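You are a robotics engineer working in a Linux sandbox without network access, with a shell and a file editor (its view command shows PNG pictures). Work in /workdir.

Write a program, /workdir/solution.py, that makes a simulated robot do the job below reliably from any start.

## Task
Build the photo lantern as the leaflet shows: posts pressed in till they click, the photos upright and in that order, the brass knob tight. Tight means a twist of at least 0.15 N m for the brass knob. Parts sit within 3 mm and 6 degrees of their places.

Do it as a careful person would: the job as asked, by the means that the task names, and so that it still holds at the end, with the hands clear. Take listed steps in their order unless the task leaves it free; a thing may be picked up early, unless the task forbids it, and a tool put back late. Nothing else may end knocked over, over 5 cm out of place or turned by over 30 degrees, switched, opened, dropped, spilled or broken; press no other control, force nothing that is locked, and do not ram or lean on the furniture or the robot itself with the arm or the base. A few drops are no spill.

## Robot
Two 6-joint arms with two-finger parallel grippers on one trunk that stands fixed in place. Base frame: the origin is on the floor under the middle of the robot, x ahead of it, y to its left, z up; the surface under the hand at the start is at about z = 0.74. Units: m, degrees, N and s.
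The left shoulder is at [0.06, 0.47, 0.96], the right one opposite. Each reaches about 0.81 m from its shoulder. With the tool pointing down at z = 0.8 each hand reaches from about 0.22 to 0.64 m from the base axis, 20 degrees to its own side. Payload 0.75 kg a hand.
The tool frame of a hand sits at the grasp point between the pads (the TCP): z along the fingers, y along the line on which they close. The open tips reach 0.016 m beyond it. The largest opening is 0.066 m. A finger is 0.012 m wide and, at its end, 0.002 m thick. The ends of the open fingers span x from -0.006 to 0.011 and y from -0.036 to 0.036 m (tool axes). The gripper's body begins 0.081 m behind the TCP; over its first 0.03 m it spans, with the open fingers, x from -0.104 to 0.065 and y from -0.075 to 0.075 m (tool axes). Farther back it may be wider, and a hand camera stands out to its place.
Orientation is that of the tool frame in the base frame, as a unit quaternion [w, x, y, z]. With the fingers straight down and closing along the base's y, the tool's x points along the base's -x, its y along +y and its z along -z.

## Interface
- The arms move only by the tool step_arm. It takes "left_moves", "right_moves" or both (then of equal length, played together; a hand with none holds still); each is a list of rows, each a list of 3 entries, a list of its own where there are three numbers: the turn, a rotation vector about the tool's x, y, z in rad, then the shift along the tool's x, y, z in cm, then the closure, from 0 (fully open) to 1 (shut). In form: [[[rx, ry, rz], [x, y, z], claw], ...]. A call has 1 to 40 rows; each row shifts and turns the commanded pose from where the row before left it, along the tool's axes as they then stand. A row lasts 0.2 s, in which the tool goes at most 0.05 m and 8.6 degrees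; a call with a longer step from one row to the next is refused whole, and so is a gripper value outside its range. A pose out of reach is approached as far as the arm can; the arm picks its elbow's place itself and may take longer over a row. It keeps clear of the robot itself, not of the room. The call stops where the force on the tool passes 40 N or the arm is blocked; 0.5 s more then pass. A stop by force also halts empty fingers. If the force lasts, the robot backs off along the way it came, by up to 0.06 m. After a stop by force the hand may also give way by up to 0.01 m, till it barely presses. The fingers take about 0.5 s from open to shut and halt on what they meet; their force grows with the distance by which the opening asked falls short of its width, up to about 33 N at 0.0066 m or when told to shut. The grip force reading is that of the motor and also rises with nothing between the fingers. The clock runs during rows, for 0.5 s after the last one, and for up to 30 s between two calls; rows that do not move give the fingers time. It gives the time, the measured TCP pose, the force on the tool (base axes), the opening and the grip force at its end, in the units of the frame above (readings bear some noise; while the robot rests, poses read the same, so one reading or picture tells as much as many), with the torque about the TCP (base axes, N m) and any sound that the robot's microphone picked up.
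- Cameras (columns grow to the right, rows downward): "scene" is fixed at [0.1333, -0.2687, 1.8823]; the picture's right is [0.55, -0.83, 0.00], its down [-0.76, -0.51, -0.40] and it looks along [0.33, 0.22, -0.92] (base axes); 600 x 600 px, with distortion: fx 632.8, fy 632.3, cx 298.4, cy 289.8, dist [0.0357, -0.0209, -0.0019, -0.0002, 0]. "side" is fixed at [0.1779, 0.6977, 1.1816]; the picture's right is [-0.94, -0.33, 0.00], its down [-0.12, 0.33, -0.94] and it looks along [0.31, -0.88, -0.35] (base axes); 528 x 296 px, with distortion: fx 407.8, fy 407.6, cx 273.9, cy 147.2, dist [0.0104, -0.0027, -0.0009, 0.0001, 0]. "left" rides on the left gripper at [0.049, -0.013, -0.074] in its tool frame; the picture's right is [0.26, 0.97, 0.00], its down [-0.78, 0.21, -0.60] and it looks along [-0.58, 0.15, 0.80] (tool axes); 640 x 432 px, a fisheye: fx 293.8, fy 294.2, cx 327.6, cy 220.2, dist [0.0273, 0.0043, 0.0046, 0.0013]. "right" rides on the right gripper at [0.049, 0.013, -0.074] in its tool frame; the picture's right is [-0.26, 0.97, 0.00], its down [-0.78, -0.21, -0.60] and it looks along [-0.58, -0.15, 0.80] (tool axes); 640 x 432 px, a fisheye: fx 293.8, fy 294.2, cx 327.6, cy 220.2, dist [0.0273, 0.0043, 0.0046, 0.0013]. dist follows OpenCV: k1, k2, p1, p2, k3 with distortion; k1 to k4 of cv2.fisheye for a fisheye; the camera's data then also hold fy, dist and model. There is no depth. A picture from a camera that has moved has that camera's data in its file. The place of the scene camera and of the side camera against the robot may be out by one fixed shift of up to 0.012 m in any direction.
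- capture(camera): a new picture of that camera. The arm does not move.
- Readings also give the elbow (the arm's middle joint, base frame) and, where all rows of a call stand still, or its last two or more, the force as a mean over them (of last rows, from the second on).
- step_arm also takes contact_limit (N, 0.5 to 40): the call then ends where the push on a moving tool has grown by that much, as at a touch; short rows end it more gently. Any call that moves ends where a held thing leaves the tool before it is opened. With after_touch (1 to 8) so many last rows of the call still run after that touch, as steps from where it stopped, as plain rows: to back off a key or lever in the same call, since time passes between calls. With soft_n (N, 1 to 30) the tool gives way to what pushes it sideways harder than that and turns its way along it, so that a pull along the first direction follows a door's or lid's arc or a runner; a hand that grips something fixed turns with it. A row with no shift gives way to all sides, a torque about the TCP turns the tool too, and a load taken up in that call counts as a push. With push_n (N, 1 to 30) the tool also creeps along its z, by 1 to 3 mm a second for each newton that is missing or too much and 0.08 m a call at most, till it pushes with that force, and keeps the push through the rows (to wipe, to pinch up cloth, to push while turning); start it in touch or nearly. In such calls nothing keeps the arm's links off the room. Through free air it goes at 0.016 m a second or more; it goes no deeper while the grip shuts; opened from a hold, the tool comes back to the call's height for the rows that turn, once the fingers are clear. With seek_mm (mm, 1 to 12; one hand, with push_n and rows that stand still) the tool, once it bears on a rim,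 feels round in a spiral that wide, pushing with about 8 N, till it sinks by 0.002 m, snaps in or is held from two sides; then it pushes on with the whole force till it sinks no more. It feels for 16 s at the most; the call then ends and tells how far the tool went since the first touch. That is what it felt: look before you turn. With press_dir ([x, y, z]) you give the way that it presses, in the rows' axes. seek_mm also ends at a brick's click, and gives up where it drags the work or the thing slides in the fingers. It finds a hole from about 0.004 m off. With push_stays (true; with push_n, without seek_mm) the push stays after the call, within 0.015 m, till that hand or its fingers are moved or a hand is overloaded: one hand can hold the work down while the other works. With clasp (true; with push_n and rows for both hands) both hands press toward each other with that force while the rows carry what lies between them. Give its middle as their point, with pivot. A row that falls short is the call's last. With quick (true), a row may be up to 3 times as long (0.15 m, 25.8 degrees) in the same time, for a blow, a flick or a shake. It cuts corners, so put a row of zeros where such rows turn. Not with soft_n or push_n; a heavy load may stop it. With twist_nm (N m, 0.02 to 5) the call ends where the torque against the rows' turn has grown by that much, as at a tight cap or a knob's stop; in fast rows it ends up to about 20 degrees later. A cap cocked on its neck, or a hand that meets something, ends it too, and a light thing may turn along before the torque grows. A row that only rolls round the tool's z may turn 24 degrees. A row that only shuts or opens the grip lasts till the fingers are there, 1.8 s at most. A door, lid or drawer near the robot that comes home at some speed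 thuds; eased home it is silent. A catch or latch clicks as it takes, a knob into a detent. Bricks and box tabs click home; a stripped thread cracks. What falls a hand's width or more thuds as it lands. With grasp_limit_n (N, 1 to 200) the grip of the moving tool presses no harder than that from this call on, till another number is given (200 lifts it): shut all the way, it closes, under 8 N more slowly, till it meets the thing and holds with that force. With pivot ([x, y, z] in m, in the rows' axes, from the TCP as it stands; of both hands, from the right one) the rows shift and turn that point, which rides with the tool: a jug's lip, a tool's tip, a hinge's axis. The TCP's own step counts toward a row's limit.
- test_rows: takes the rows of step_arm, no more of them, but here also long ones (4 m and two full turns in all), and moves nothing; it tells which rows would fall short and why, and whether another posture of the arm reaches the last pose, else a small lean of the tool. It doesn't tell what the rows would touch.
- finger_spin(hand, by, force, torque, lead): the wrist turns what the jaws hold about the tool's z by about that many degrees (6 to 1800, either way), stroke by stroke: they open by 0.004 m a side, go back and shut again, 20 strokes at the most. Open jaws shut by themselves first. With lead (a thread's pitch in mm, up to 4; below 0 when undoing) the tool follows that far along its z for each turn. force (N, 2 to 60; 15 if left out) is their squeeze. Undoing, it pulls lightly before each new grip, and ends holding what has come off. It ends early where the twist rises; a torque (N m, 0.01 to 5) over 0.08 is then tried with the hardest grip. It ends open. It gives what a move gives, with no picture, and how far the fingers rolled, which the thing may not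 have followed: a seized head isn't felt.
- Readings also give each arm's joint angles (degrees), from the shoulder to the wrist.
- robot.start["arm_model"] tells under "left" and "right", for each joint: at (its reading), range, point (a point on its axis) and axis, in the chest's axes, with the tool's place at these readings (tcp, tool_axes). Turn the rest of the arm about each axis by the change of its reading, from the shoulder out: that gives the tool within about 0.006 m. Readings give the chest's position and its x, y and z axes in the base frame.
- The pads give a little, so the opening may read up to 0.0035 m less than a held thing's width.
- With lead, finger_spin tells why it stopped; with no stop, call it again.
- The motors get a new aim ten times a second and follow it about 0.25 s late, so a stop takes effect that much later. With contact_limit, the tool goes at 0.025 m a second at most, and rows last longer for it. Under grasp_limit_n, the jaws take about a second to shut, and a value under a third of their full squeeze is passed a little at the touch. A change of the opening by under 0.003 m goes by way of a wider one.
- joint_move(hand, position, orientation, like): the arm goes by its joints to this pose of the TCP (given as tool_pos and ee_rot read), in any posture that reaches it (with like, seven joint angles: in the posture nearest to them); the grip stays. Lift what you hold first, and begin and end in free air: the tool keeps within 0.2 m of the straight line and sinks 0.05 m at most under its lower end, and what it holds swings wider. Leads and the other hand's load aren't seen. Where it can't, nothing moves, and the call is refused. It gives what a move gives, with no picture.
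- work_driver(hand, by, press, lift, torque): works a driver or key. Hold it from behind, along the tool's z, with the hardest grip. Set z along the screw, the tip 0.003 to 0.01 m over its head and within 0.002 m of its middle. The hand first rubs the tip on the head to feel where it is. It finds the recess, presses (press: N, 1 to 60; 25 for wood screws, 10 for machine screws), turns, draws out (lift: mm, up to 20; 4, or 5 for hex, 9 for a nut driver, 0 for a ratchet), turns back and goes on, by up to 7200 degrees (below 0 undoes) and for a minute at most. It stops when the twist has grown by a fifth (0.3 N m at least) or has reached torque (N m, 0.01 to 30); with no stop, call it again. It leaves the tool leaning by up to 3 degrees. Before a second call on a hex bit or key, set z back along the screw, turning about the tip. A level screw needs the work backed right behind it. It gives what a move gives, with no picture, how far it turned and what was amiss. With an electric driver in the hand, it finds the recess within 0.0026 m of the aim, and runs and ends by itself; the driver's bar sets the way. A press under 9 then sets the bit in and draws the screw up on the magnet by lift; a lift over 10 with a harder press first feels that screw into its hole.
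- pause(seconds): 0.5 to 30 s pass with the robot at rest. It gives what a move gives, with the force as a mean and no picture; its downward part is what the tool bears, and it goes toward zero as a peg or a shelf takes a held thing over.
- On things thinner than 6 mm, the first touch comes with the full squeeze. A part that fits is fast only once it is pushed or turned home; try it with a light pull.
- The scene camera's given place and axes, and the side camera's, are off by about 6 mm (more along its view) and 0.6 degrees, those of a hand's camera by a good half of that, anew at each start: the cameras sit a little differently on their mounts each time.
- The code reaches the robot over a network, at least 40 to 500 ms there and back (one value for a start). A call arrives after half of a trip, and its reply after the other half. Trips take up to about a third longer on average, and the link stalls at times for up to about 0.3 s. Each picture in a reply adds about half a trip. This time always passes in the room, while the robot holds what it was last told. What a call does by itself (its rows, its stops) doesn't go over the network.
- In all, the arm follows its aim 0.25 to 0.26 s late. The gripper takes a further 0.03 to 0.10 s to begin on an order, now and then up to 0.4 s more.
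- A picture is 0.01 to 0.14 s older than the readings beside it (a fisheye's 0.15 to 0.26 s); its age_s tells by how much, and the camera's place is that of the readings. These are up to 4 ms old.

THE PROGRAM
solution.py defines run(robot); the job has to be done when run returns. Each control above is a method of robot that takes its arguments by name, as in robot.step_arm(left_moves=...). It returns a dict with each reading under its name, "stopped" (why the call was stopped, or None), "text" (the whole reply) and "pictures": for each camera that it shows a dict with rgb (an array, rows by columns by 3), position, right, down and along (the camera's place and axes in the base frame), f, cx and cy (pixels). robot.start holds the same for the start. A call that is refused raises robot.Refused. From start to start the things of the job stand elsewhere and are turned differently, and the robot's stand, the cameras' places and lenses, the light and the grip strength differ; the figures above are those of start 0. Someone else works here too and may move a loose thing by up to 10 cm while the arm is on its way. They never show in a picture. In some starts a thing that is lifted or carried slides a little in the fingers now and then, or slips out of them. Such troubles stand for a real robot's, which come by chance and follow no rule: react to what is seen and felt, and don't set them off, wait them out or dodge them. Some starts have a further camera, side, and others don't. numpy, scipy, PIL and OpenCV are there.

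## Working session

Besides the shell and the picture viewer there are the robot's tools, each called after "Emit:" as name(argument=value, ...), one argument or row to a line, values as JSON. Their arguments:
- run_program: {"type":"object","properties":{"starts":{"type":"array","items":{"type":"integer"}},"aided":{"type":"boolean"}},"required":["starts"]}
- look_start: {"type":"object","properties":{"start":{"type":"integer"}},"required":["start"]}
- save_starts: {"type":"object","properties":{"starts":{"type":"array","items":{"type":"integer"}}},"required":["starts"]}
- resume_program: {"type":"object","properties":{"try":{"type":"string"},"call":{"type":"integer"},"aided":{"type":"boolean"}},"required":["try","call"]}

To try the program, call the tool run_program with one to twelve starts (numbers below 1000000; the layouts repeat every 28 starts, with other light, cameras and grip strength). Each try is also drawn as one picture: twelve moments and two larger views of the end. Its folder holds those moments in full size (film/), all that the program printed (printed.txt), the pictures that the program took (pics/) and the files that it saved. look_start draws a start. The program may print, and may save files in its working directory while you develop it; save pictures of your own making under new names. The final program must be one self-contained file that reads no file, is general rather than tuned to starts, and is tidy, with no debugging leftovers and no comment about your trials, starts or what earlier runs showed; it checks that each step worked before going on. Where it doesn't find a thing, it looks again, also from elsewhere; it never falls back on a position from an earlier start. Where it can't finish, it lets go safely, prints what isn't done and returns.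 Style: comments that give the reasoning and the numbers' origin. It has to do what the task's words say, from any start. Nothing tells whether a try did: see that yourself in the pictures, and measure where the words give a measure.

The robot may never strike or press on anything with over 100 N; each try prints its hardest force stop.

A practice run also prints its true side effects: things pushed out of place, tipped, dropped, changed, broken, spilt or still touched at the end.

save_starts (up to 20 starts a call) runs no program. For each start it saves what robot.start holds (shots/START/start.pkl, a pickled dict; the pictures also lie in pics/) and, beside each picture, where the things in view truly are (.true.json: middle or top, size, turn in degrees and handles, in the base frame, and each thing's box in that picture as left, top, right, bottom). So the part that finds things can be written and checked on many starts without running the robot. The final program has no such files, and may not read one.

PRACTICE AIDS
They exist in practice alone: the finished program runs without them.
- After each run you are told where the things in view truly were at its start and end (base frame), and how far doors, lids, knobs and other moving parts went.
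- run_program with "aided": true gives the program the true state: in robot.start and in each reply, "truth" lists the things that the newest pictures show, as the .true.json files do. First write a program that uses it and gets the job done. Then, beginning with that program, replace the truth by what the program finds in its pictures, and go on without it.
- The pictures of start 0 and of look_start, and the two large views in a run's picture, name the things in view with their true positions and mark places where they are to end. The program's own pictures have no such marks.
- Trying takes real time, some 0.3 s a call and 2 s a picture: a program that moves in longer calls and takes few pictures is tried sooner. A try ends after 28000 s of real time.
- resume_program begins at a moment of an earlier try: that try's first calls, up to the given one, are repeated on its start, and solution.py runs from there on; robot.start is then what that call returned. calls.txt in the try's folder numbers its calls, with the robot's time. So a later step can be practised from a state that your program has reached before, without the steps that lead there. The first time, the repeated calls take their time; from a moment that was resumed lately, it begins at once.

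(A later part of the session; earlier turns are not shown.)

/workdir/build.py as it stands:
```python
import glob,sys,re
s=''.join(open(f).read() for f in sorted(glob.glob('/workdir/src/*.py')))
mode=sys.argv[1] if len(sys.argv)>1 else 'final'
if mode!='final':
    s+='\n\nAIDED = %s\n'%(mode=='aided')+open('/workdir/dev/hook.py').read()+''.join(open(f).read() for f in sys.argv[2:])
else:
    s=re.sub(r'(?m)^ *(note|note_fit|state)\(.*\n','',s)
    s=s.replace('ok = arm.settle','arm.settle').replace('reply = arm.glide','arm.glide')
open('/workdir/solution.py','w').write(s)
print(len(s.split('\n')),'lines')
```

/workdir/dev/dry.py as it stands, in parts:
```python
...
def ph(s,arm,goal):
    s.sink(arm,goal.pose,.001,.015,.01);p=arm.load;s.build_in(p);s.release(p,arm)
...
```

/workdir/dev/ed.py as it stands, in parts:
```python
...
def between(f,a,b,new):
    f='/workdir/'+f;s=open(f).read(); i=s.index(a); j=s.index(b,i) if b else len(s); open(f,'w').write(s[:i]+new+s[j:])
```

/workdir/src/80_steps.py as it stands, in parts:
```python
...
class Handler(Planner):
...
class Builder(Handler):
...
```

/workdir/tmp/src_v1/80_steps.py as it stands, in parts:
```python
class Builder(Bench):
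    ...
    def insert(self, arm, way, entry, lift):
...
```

```bash
cd /workdir && cat src/70_plan.py src/35_kit.py
```

```text
# ---------------------------------------------------------------------------
# Planning: which hand holds a part how, where to build, and where to put a part aside
# ---------------------------------------------------------------------------

LOOSE = 8 * MM  # the fingers open this much wider than a part to let go of it
RELAY = 2.5     # the cost of putting a part down and taking it up again


def opening(part):
    return min(OPEN, part.width + 22 * MM)


def cheapest(choices):
    return min(choices, key=lambda choice: choice[0])


def routes(takes, ends):
    """What a part's way costs: direct, with a change of hold, and from one hand to the other by way of the board.

    takes and ends are the costs at its two ends, by arm and hold.
    """
    return (takes + ends).min(), (takes.min(1) + ends.min(1)).min() + RELAY, takes.min() + ends.min() + 2.5 * RELAY


def facing(arm, part, at, grasp):
    """The part's ways round at that pose; first those in which the hand leans toward its shoulder."""
    toward = (arm.shoulder - at[:3, 3]) * (1, 1, 0)
    return part.turns[np.argsort(-(at @ part.turns @ grasp)[:, :3, 0] @ toward)]


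class Planner(Bench):
    def effort(self, arm, part, tool, lift, width, limit=np.inf):
        """How awkward it is to have the hand at a part, also so much higher, and to come and go along the fingers."""
        poses, strain = (shifted(tool, lift * Z), tool, tool @ pose(-part.approach * Z)), 0.0
        for at in poses:
            strain = max(strain, arm.strain(at))
            if strain >= limit:
                return np.inf
        *fingers, palm = arm.hand(tool, width)
        ground = min(*map(self.height, fingers), self.height(palm) - 5 * MM)
        room = min(self.room(arm, at, width, (part,), 15 * MM) for at in poses)
        if ground < -1.5 * MM or room <= 0:
            return np.inf
        return strain + 2 * (1 - room / (15 * MM)) ** 2 + MARGINAL * (ground < 0.5 * MM or room < 2 * MM)

    def best_grasp(self, arm, part, hold):
        """The cost of taking the part so from its best side, and the grasp: the tool's pose against the part."""
        best, lift = (np.inf, None), self.lift_for(part)
        for grasp in facing(arm, part, part.pose, hold.tool) @ hold.tool:
            best = cheapest([best, (self.effort(arm, part, part.pose @ grasp, lift, opening(part), best[0]), grasp)])
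        return best[0] + hold.cost, best[1]

    def best_end(self, arm, part, grasp, place, clear):
        """The cost, the way round and the drop that are best for bringing the part to a place in this grasp."""
        best = np.inf, None, None
        for drop, way in itertools.product(part.drops, facing(arm, part, place, grasp)):
            cost = self.effort(arm, part, shifted(place @ way @ grasp, drop * Z), clear - drop, part.width + LOOSE, best[0])
            best = cheapest([best, (cost + drop / (10 * MM), way, drop)])
        return best

    def off_seat(self, part):
        """Where the part is against its seat, in the base's axes."""
        return (inverse(self.base.pose) @ part.pose)[:3, 3] - part.seat[:3, 3]

    def lift_for(self, part):
        """How far the part has to rise before it can go sideways."""
        off = self.off_seat(part)
        return max(LIFT, part.clear - off[2]) if norm(off[:2]) < 20 * MM else LIFT

    # -- Tables of costs, by arm and hold

    def table(self, part, cost):
        return np.array([[cost(arm, hold) for hold in part.holds] for arm in self.arms])

    def takes(self, part):
        return self.table(part, lambda arm, hold: self.best_grasp(arm, part, hold)[0])

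    def ends(self, part, place=None):
        """For putting the part down at a place, or else for building it in."""
        at, clear = (self.base.pose @ part.seat, part.clear) if place is None else (place, LIFT)
        return self.table(part, lambda arm, hold: self.best_end(arm, part, hold.tool, at, clear)[0]
                          if place is not None or hold in part.fitting_holds else np.inf)

    def rough(self, part, at, holds):
        """A quick estimate that counts only the reach."""
        return self.table(part, lambda arm, hold: arm.strain(at @ facing(arm, part, at, hold.tool)[0] @ hold.tool)
                          if hold in holds else np.inf)

    def rough_ends(self, part, seat):
        return self.rough(part, shifted(seat, (part.clear + 20 * MM) * Z), part.fitting_holds)

    def choose(self, part, costs):
        """The arm and grasp for the cheapest entry."""
        if costs.min() == np.inf:
            raise Trouble(f"no hand can bring the {part.name} there")
        i, j = np.unravel_index(costs.argmin(), costs.shape)
        return self.arms[i], self.best_grasp(self.arms[i], part, part.holds[j])[1]

    @contextlib.contextmanager
    def when_due(self, part, spot=np.eye(4)):
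        """Imagines the bench at this part's turn, with the lantern at that spot (or out of the way)."""
        kept = [other.own for other in self.parts]
        for earlier in self.parts[:self.parts.index(part)]:
            earlier.pose = spot @ earlier.seat
        try:
            yield
        finally:
            for other, own in zip(self.parts, kept):
                other.own = own

    def free_places(self, part, path):
        """Where the part could lie, clear of the base along its path, and the room round it there.

        These are on the board, or in line with it near its ends, where parts of the kit may lie anyway.
        """
        others = [self.board, self.leaflet, *(other for other in self.parts if other is not part)]
        others += [self.base.at(at) for at in path]
        half = part.shape.box[1][0] + 8 * MM
        for x, y in itertools.product(np.arange(-0.15, 0.151, 0.025), np.arange(-0.5, 0.501, 0.025)):
            if abs(x) + half < BOARD_HALF[0] * MM and abs(abs(y) - BOARD_HALF[1] * MM) > half:
                at = laid(part.shape, self.board.pose @ pose((x, y, 0)), self.board)
                room = min(part.at(at).distance(other, 40 * MM) for other in others)
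                if room > 15 * MM:
                    yield at, room

    def best_place(self, part, path):
        """The free place from which the part is best built in, with the lantern at the path's end."""
        takes = self.takes(part)
        with self.when_due(part, path[-1]):
            ends = self.ends(part)
        guesses = []
        for at, room in self.free_places(part, path):
            there = self.rough(part, shifted(at, part.approach * Z), part.holds)
            extra = 2 * norm(gap(at, part.pose)[:2]) - room / (40 * MM)
            guesses.append(((takes + there).min() + min(routes(there, ends)[:2]) + extra, extra, at))
        best, tried = (np.inf, None), [part.pose]
        for guess, cost, at in sorted(guesses, key=lambda guess: guess[0]):
            if guess + 0.7 < best[0] and min(norm(at[:2, 3] - other[:2, 3]) for other in tried) > 30 * MM:
                tried.append(at)
                cost += (takes + self.ends(part, at)).min()
                if cost < best[0]:
                    with self.when_due(part, path[-1]):
                        part.pose = at
                        best = cheapest([best, (cost + min(routes(self.takes(part), ends)[:2]), at)])
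        note("   place cost", round(best[0], 1), len(tried))
        return best[1]

    # -- Where to build. Both hands reach over the lantern only in a small patch in front of the robot.

    def takes_when_due(self, parts):
        takes = {}
        for part in parts:
            with self.when_due(part):
                takes[part] = self.takes(part)
        return takes

    def photo_cost(self, spot, takes):
        """The cost of putting in all photos with the base there, and the best side for the first."""
        ends = [self.rough_ends(self.photos[0], spot @ side) for side in SIDES]
        return min((sum((takes[photo] + ends[(first + i) % 4]).min() for i, photo in enumerate(self.photos)), first)
                   for first in range(4))

    def spots(self):
        """Costs and poses of the spots on the board to build at, the best first."""
        post = self.posts[0]
        takes = self.takes_when_due([post, *self.photos, *self.strewn])
        note("TAKES", {p.name[:3]: round(float(t.min()), 1) for p, t in takes.items() if t.min() > 2})

        @functools.cache
        def other_cost(x, y):
            middle = upright(x, y, BOARD_Z)
            corners = carry(middle, np.array(square(CORNER, BASE_TOP)) * MM)
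            cost = max((takes[post] + self.rough_ends(post, pose(corner))).min() for corner in corners)
            for part in self.strewn:  # one that is out of reach for now mustn't rule out every spot
                cost += min(routes(np.minimum(takes[part], 3 * MARGINAL), self.rough_ends(part, middle @ part.seat)))
            return cost

        nearest = max(0.32, self.board.pose[0, 3] - (BOARD_HALF[0] - 71) * MM)
        places = itertools.product(nearest + np.arange(4) * 0.012, np.arange(-0.072, 0.073, 0.012), np.arange(-42, 43, 7))
        spots = []
        for spot in (self.base.pose, *(upright(x, y, BOARD_Z, yaw * DEG) for x, y, yaw in places)):
            cost = other_cost(*spot[:2, 3]) + (spot is not self.base.pose)
            if cost < np.inf and norm(beyond_board(self.board, carry(spot, np.array(square(56, 0)) * MM))).max() == 0:
                spots.append((cost + self.photo_cost(spot, takes)[0], spot))
        return sorted(spots, key=lambda spot: spot[0])

    def slide_to(self, spot):
        """The cost, the base's poses and the parts in the way, for the best way to slide the base to the spot."""
        start = np.r_[self.base.pose[:2, 3], BOARD_Z, yaw_of(self.base.pose)]
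        change = np.r_[spot[:3, 3], yaw_of(spot)] - start
        change[3] = wrap(change[3], 90 * DEG)
        count = int((norm(change[:2]) + 0.08 * abs(change[3])) / 0.03) + 2
        best = np.inf, None, None
        for (x, y), yaw in itertools.product(((0.5, 0.5), (0, 1), (1, 0)), (0.5, 0, 1)):
            via = start + change * (x, y, 0, yaw)
            path = [upright(*at) for at in (*np.linspace(start, via, count), *np.linspace(via, start + change, count)[1:])]

            def meets(thing):
                wanted = min(12 * MM, self.base.distance(thing, 15 * MM) - 3 * MM)
                return any(self.base.at(at).distance(thing, wanted) < wanted for at in path)

            if not any(map(meets, (self.board, *self.posts, *self.photos))):
                blockers = [part for part in self.strewn if meets(part)]
                best = cheapest([best, (RELAY * len(blockers) + 0.1 * abs(x - y), path, blockers)])
        return best

    def plan_slide(self):
        """The base's path to the best spot, and the parts that are in its way."""
        best = np.inf, None, None
        for cost, spot in self.spots()[:40]:
            if cost < best[0]:
                more, path, blockers = self.slide_to(spot)
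                best = cheapest([best, (cost + more, path, blockers)])
        note("SPOT", round(best[0], 2), best[1] and ((best[1][-1][:2, 3] / MM).round(), round(wrap(yaw_of(best[1][-1]) / DEG, 90)), [p.name for p in best[2]]))
        if best[0] == np.inf:
            raise Trouble("the base can't be brought within reach of both hands")
        return best[1:]

    def sliding_grasp(self, path):
        """The arm and grasp that are best to slide the base along the path."""
        best = np.inf, None, None
        for arm, hold, way in itertools.product(self.arms, self.base.holds, self.base.turns):
            cost, grasp = hold.cost, way @ hold.tool
            for at in (path[-1], *path[:-1:2]):
                if cost < best[0]:
                    cost = max(cost, hold.cost + self.effort(arm, self.base, at @ grasp, 0, opening(self.base)))
            best = cheapest([best, (cost, arm, grasp)])
        if best[0] == np.inf:
            raise Trouble("no hand can slide the base")
        return best[1:]


DOWN = np.diag([-1.0, 1, -1])  # the tool's axes with the fingers straight down
TIP = np.array([4, 0, 16]) * MM  # between the fingers' ends, which are what touches a part
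LYING = spread((0.3, 0.3, 0.03), (0.03, 0.03, 0.2))  # what a part that lies flat may have stirred between two looks
STANDING = spread((0.2, 0.2, 0.05), 0.15)            # the same for one that stands loose in a hole or slot
SEEN = 0.33  # the share of a thing's edges that a picture meets: 0.5 to 0.8 where it is, under 0.3 where it isn't
ENOUGH = 36  # marks on edges; fewer than these may meet edges or miss them by chance
SIDES = [upright(0, 0, 0, i * 90 * DEG) @ pose((CORNER * MM, 0, BASE_TOP * MM)) for i in range(4)]

# Each part's tones less the board's (see tones), and how much they vary, from pictures under many lights.
WALNUT = (-0.6, 0.5, -0.07), (0.35, 0.13, 0.04)
TONES = {"base": WALNUT, "deck": WALNUT, "post": ((-0.95, 0.52, -0.06), (0.4, 0.13, 0.04)),
         "roof": ((-0.7, 0.03, -0.055), (0.3, 0.08, 0.025)), "votive": ((0.35, 0.18, 0.0), (0.3, 0.11, 0.04)),
         "cowl": ((0.2, 0.85, 0.19), (0.3, 0.4, 0.11)), "knob": ((-0.05, 0.83, 0.18), (0.4, 0.3, 0.07)),
         "green photo": ((-0.36, 0.28, 0.3), (0.3, 0.25, 0.17)), "blue photo": ((-0.3, -0.35, -0.06), (0.3, 0.3, 0.04)),
         "orange photo": ((-0.35, 0.85, -0.01), (0.3, 0.35, 0.05)), "white photo": ((0.1, 0.12, -0.02), (0.3, 0.08, 0.025))}


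class Hold:
    """A way to hold a part: the fingertips at a point (mm), the hand leaning back from it by pitch (degrees)."""

    def __init__(self, point, pitch, cost, heading=0):
        axes = turn(heading * DEG * Z) @ turn(-pitch * DEG * Y) @ DOWN
        self.tool, self.cost = pose(np.array(point) * MM, axes) @ pose(-TIP), cost


def low_hold(lowest, pitch, x=0.0, y=0.0):
    """A hold in which the lower corner of the 10 mm wide fingertip is at this height."""
    return Hold((x, y, lowest + 5 * abs(np.sin(pitch * DEG))), pitch, pitch / 60)


class Part(Thing):
    def __init__(self, name, shape, width, ways, holds, level=0, entry=0, clear=0):
        """width: between the fingers. ways: in how many ways round it looks the same. level: its seat's height.

        It first meets the lantern at entry over its seat, and can come in from the side at clear. All in mm.
        """
        super().__init__(name, shape, np.eye(4), spread(1, 1))
        self.width, self.entry, self.clear = width * MM, entry * MM, clear * MM
        self.holds = self.fitting_holds = holds
        self.turns = np.array([upright(0, 0, 0, i * 2 * np.pi / ways) for i in range(ways)])
        self.seat = pose(level * MM * Z)  # its pose against the base when built in
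        self.tone, self.stir, self.faint = TONES[name], LYING, SEEN
        self.approach = 50 * MM  # the hand comes and goes this far along its fingers
        self.drops = (0.0,)  # heights over its seat at which it may be let go
        self.lost = True    # not seen yet, or no longer seen where it was
        self.source = None  # where it was last taken from

    def lies(self):
        """Its axes for all the ways in which it may lie loose, in steps of 7.5 degrees."""
        return [turn(yaw * DEG * Z) for yaw in np.arange(0, 360 / len(self.turns) if len(self.turns) <= 4 else 1, 7.5)]


class Kit:
    def __init__(self):
        self.board = Thing("board", board_shape(), np.eye(4))
        self.leaflet = Thing("leaflet", leaflet_shape(), np.eye(4))
        leans = 0, 10, 20, 30, 40, 48, 55  # flatter still, and the hand's camera would touch the board
        # The base is wider than the hand opens: one finger goes into its recess, the other outside.
        self.base = Part("base", base_shape(), 39, 4,
                         [low_hold(RECESS_FLOOR + 0.5, p, 2, y) for p in leans[1:] for y in (-40.5, 40.5)])
        # A hand that leans by about 30 degrees sees the foot of the post that it holds.
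        holds, shape = [Hold((0, 0, 72), p, ((p - 27) / 15) ** 2) for p in range(20, 55, 5)], post_shape()
        self.posts = [Part("post", shape, 20, 4, holds, BASE_TOP, TENON, TENON + 15) for _ in RACK_PLACES]
        holds = [low_hold(39, 5, 1)] + [low_hold(34, p) for p in (0, 15, 30, 45, 60, 72)]
        self.votive = Part("votive", votive_shape(), 40, 24, holds, RECESS_FLOOR, BASE_TOP - RECESS_FLOOR, PEG_TOP + 16)
        self.votive.fitting_holds = holds[:1]  # only so do the fingers pass between the posts
        # A far photo needs a flat hand near its corner. That hand would meet the posts, so it lets go early.
        holds = [Hold((0, 0, 88), p, (p / 50) ** 2, 90) for p in range(10, 46, 7)]
        holds += [Hold((0, -aside, 88), p, (p / 50) ** 2 + aside / 12 + 2, 90) for aside in (12, 24) for p in (45, 55, 65)]
        shape = photo_shape()
        self.photos = [Part(colour + " photo", shape, 4, 2, holds, BASE_TOP, POST_TOP, PEG_TOP + 12)
                       for colour in ("green", "blue", "orange", "white")]  # in the leaflet's order
        level = BASE_TOP + POST_TOP
        holds = [Hold((0, 0, 27), p, p / 60) for p in leans]
        self.deck = Part("deck", deck_shape(), 20, 4, holds, level, PEG_TOP - POST_TOP, 25)
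        level, stud = level + DECK_TOP, STUD_TOP - DECK_TOP  # how far the stud still stands out
        holds = [low_hold(24, p) for p in leans]
        self.roof = Part("roof", roof_shape(), 38, 4, holds, level, BLOCK_TOP - DECK_TOP, stud + 14)
        level, stud = level + ROOF_TOP, stud - ROOF_TOP
        self.cowl = Part("cowl", cowl_shape(), 50.5, 24, [low_hold(1.8, p) for p in leans], level, stud, stud + 14)
        level, stud = level + COWL_TOP, stud - COWL_TOP
        self.knob = Part("knob", knob_shape(), 25, 24, [low_hold(4, p) for p in leans], level, stud, stud + 14)
        self.knob.fitting_holds = self.knob.holds[:1]  # only an upright hand can roll it round
        self.knob.approach = 33 * MM  # up there, every millimetre of reach counts

        for part in self.posts + self.photos:
            part.stir = STANDING
        for photo in self.photos:
            photo.drops = 0.0, 20 * MM  # the grooves guide it
        self.cowl.faint = self.knob.faint = 0.24  # polished brass has soft edges
        self.parts = [self.base, *self.posts, self.votive, *self.photos, self.deck, self.roof, self.cowl, self.knob]
        self.strewn = [self.deck, self.roof, self.cowl, self.knob, self.votive]  # these have no stand or rack

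    def give_seats(self, corners, first_side):
        """The photos follow each other anticlockwise, seen from above."""
        for post, corner in zip(self.posts, corners):
            post.seat = pose(corner)
        for i, photo in enumerate(self.photos):
            photo.seat = SIDES[(first_side + i) % 4]
```

```bash
cd /workdir && cat dev/dry.py dev/dryall.sh dev/hook.py dev/sol.py dev/ed.py
```

```text
"""Planning dry run on true layouts, without pictures."""
from sol import *
import sol
verbose='-v' in sys.argv
sol.ECHO=verbose;sol.ATTEMPTS=1
Bench.survey=survey_truth
Bench.look=lambda s,a,*k,**kk:None
_close=Handler.close_on
def close(part,arm):
    arm.robot.hold=part.width-MM;_close(part,arm)
Handler.close_on=staticmethod(close)
_sw=Arm.set_width
def sw(s,w):
    if w: s.robot.hold=0
    _sw(s,w)
Arm.set_width=sw
def ph(s,arm,goal):
    s.sink(arm,goal.pose,.001,.015,.01);p=arm.load;s.build_in(p);s.release(p,arm)
Builder.press_home=ph
_st=Builder.stroke
Builder.stroke=lambda s,a,g:_st(s,a,g) or s.off_seat(s.knob)[2]<.0045
for n in [int(a) for a in sys.argv[1:] if a!='-v']:
    LOG.clear();r=Fake(n);t0=time.time();b=bench_for(r);b.build()
    o=[]
    for l in LOG:
        w=l.split()
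        if w[0] in('SPOT','MOVE','TROUBLE') or (w[0]=='TAKES' and w[1]!='{}') or (w[0]=='place' and float(w[2])>5): o.append(l.replace('array',''))
        if w[0]=='PART' and float(w[-1])>3: o.append(l)
        if w[0]=='BRING' and (float(w[-2])>3 or float(w[-1])): o.append(l)
        if w[0]=='travel' and float(w[4])<-.003: o.append(l.strip())
    print(n,'t %.0f cpu %.0f'%(r.t,time.time()-t0),' | '.join(o),flush=True)
cd /workdir/dev; export OMP_NUM_THREADS=1
A=""; B=""; i=0; for s in "$@"; do if [ $((i%2)) = 0 ]; then A="$A $s"; else B="$B $s"; fi; i=$((i+1)); done
python3 dry.py $A > ../tmp/d0.txt 2>&1 & python3 dry.py $B > ../tmp/d1.txt 2>&1; wait
cat ../tmp/d0.txt ../tmp/d1.txt | grep -v "^The l\|^Not done\|^fit" | cut -c1-400 | sed 's/  */ /g; s/ 749\.//g'


# ===== DEV HOOK =====
import pickle, time, traceback, os
np.set_printoptions(precision=2, suppress=True, linewidth=200)
cv2.setNumThreads(1)
LOOKS, CALLS = [], []


class Spy:
    def __init__(s, r):
        s.r, s.start, s.Refused, s.t, s.truth = r, r.start, r.Refused, 0, {}
        s.n = 0

    def __getattr__(s, name):
        def f(**k):
            o = getattr(s.r, name)(**k)
            s.n += 1
            s.t = o.get('t', s.t)
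            s.truth = o.get('truth', s.truth)
            CALLS.append((s.n, name, k, {a: b for a, b in o.items() if a != 'pictures'},
                          {c: {a: b for a, b in p.items() if a != 'rgb'} for c, p in o['pictures'].items()}))
            return o
        return f


def snapshot(b):
    keep = lambda o: {k: (b.parts.index(v) if isinstance(v, Part) else v) for k, v in vars(o).items()
                      if isinstance(v, (np.ndarray, float, int, bool, str, Part, type(None)))}
    return pickle.loads(pickle.dumps(dict(things=[keep(t) for t in [*b.parts, b.board, b.leaflet]], arms=[keep(a) for a in b.arms])))


def restore(b, s):
    for o, d in zip([*b.parts, b.board, b.leaflet, *b.arms], s['things'] + s['arms']):
        vars(o).update(d)
    for a in b.arms:
        a.load = None if a.load is None else b.parts[a.load]
    for p in b.parts:
        p.carrier = b.parts[p.carrier] if isinstance(p.carrier, int) else None


LOG = []


def note(*a):
    LOG.append(' '.join(str(x) for x in a))
    if ECHO:
        print(LOG[-1])


ECHO = False


FITS = []


def note_fit(fit, part=None):
    FITS.append(('%s=%.2f/%d' % (part.name[:3].upper(), fit.share(), sum(fit.shown.values()))) if part else '%.2f ' % fit.share() +
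                ' '.join('%s:%.2f/%d' % (t.name[:3], fit.share(t), fit.shown[t]) for t in fit.shown if fit.shown[t] > 25 and fit.share(t) < .4))


def state(tag, arm, seat, reply=None):
    low = pose(arm.load.shape.box[0][2] * Z)
    g = both(seat[:3, :3].T) @ gap(arm.load.pose @ low, seat @ low)
    note('   #%d' % arm.robot.n, tag, (g[:3] / MM).round(1), (g[3:] / DEG).round(1), arm.force,
         [l for l in reply["text"].split("\n") if not l.startswith(("left", "right", "chest", "t:"))] or '' if reply else "")


_look = Bench.look


def look(self, arm, *a, **k):
    before = snapshot(self); t0 = time.process_time(); tool = arm.tool; grip = arm.grip
    n = self.robot.n + 1
    FITS.clear()
    try:
        return _look(self, arm, *a, **k)
    finally:
        LOOKS.append((n, arm.side, before, snapshot(self)))
        g = gap(arm.tool, tool)
        slid = gap(pose(-TIP) @ arm.grip @ inverse(grip) @ pose(TIP), np.eye(4)) if arm.load else np.zeros(6)
        note('  #%d t%.0f look %s' % (n, self.robot.t, arm.side[0]), (g[:3] / MM).round(1), (g[3:] / DEG).round(1), ' '.join(FITS), '%.1fs' % (time.process_time() - t0),
             *(['SLID', (slid[:3] / MM).round(1), (slid[3:] / DEG).round(1)] if norm(slid[:3]) > 2 * MM or norm(slid[3:]) > 2.5 * DEG else []))


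Bench.look = look


def survey_truth(self):
    th = {}
    posts = []
    for t in self.robot.start['truth']:
        th[t['name'].split()[-1] if 'photo' not in t['name'] else t['name']] = t
    t = th['spring photo']; a = (t['yaw'] + 90) * DEG
    c = np.array(t['centre']) - turn(a * Z) @ [.0225, .15, 0]
    B = self.board.pose = upright(c[0], c[1], BOARD_Z, a)
    self.leaflet.pose = B @ pose((.304, 0, -.009))
    for p in self.parts:
        p.lost = False; p.cov = spread((1.5, 1.5, .1), (.1, .1, 1))
        if p.name in th:
            t = th[p.name]; p.pose = laid(p.shape, upright(*t['centre'][:2], t['foot_top_z'][0], (t['yaw'] + 90) * DEG), self.board)
    for p, at in zip(self.posts, RACK_PLACES):
        p.pose, p.cov = B @ pose(np.array(at) * MM), spread((.4, .4, .2), 1)
    for p, i in zip(self.photos, (0, 3, 1, 2)):
        p.pose, p.cov = B @ pose(np.array(STAND_PLACES[i]) * MM, turn(-3 * DEG * Y)), spread((.5, 1, .2), (.2, 1, .5))


if AIDED:
    Bench.survey = survey_truth
_run = run


def run(robot):
    t0 = time.time()
    try:
        _run(Spy(robot))
    except Exception:
        note('\n'.join(l[:200] for l in traceback.format_exc().split('\n') if '^^' not in l)); print(traceback.format_exc()[-150:])
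    open('log.txt', 'w').write('\n'.join(LOG) + '\n')
    pickle.dump((LOOKS, CALLS, {k: v for k, v in robot.start.items()}), open('rec.pkl', 'wb'))
    print('real %.0f cpu %.0f' % (time.time() - t0, time.process_time()))
"""Loads the sources and the hook; a fake robot for dry runs of planning."""
import glob,sys,pickle,json,time
sys.path.insert(0,'/workdir/dev')
from mont import mont,zoom
import tr
AIDED=False
for _f in sorted(glob.glob('/workdir/src/*.py'))+['/workdir/dev/hook.py']: exec(compile(open(_f).read(),_f,'exec'))
def draw(v,things,others=(),s=2,gamma=.7,spacing=4):
    im=cv2.resize((255*(v.rgb[...,::-1]/255.)**gamma).astype(np.uint8),None,fx=s,fy=s,interpolation=cv2.INTER_CUBIC)
    m=v.marks(things,others,spacing)
    for p,w in zip(m.pixels,m.weight): cv2.circle(im,tuple(np.round(((p+.5)*s-.5)*16).astype(int)),12,(0,0,255) if w>.5 else (0,255,255),-1,cv2.LINE_AA,4)
    return im
class Fake:
    """Kinematics with backlash only."""
    class Refused(Exception): pass
    def __init__(s,n):
        s.start=tr.start(n);th,p=tr.truth(n);s.start['truth']=list(th.values());s.arms={h:Arm(s,h) for h in('left','right')};s.t=0;s.n=0
        s.q={h:a.q for h,a in s.arms.items()};s.aim={h:a.chain(a.balanced(a.q))[2] for h,a in s.arms.items()};s.w={h:.066 for h in s.arms};s.hold=0.
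    noise=0;rng=np.random.default_rng(0);nz=np.zeros(6);amp=1
    def wander(s,h,r,p):
        if s.noise and (norm(p)>.005 or norm(r)>.01*DEG):
            s.nz=.82*s.nz+.57*s.rng.normal(size=6);s.amp=np.hypot(1,norm(p)/1.15)
        return nudged(s.aim[h],s.noise*s.nz*np.r_[[.45*MM*s.amp]*3,[.11*DEG]*3])
    def reply(s):
        o=dict(t=s.t,stopped=None,text='',pictures={})
        for h,a in s.arms.items():
            T=a.chain(s.q[h])[2]
            o.update({h+'_tool_pos':T[:3,3],h+'_ee_rot':np.roll(Rotation.from_matrix(T[:3,:3]).as_quat(),1),h+'_width':s.w[h],h+'_contact_force':[0,0,0],h+'_torque':[0,0,0],h+'_joint angles':np.insert(s.q[h]*a.signs/DEG,2,0)})
        return o
    def step_arm(s,**k):
        s.n+=1
        for h,a in s.arms.items():
            for r,p,c in k.get(h+'_moves',[]):
                assert norm(r)<8.6*DEG and norm(p)<5 and 0<=c<=1
                s.aim[h]=s.aim[h]@pose(np.array(p)/100,turn(r));qc=a.joints_for(s.wander(h,r,p))[0]-(a.balanced(s.q[h])-s.q[h])*1.05;s.q[h]=np.clip(s.q[h],qc-FRICTION*1.1,qc+FRICTION*1.1);s.w[h]=max(.066*(1-c),s.hold);s.t+=.2
        s.t+=.7;return s.reply()
    def finger_spin(s,**k): return s.reply()
    def pause(s,**k): return s.reply()
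class Replay:
    class Refused(Exception): pass
    def __init__(s,run):
        s.dir='/workdir/runs/'+run;s.looks,s.calls,s.start=pickle.load(open(s.dir+'/rec.pkl','rb'));s.t=0;s.n=0;s.calls={c[0]:c for c in s.calls}
        caps=[n for n in sorted(s.calls) if s.calls[n][1]=='capture'];s.files=dict(zip(caps[::-1],sorted(glob.glob(s.dir+'/pics/*.png'),key=lambda f:-int(f.split('/')[-1].split('_')[0]))))
    def pause(s,**k):
        s.n+=1;return s.calls[s.n][3]
    def capture(s,camera):
        s.n+=1;p=dict(s.calls[s.n][4][camera]);p['rgb']=cv2.imread(s.files[s.n])[...,::-1].copy();return dict(pictures={camera:p})
def bench_for(robot):
    f=Arm.find_camera;Arm.find_camera=lambda s,p:1
    b=Builder(robot);Arm.find_camera=f;return b
def sub(f,a,b,c=1):
    f='/workdir/'+f;s=open(f).read(); assert a in s,(f,a); open(f,'w').write(s.replace(a,b) if c==0 else s.replace(a,b,c))
def between(f,a,b,new):
    f='/workdir/'+f;s=open(f).read(); i=s.index(a); j=s.index(b,i) if b else len(s); open(f,'w').write(s[:i]+new+s[j:])
```

```bash
cd /workdir && cat > tmp/e.py <<'EOF'
import sys; sys.path.insert(0,'dev')
from ed import *
between('dev/dry.py','def ph(s,arm,goal):','_st=Builder.stroke','''_sk=Handler.sink
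def sk(arm,place,to,push):
    _sk(arm,place,max(to,.001),100)
    if to<0 and arm.load.name=='post': arm.clicked=True
    return to>=0
Handler.sink=staticmethod(sk)
''')
EOF
python3 tmp/e.py && timeout 550 bash dev/dryall.sh 4 0 && python3 build.py dev
```

```text
4 t 548 cpu 29 SPOT 6.86 (([362., -24.]), -14, [])
0 t 597 cpu 36 SPOT 5.87 (([366., -48.]), -14, []) | MOVE knob [ 390. -153.] [ 494. -135.]
2206 lines
```

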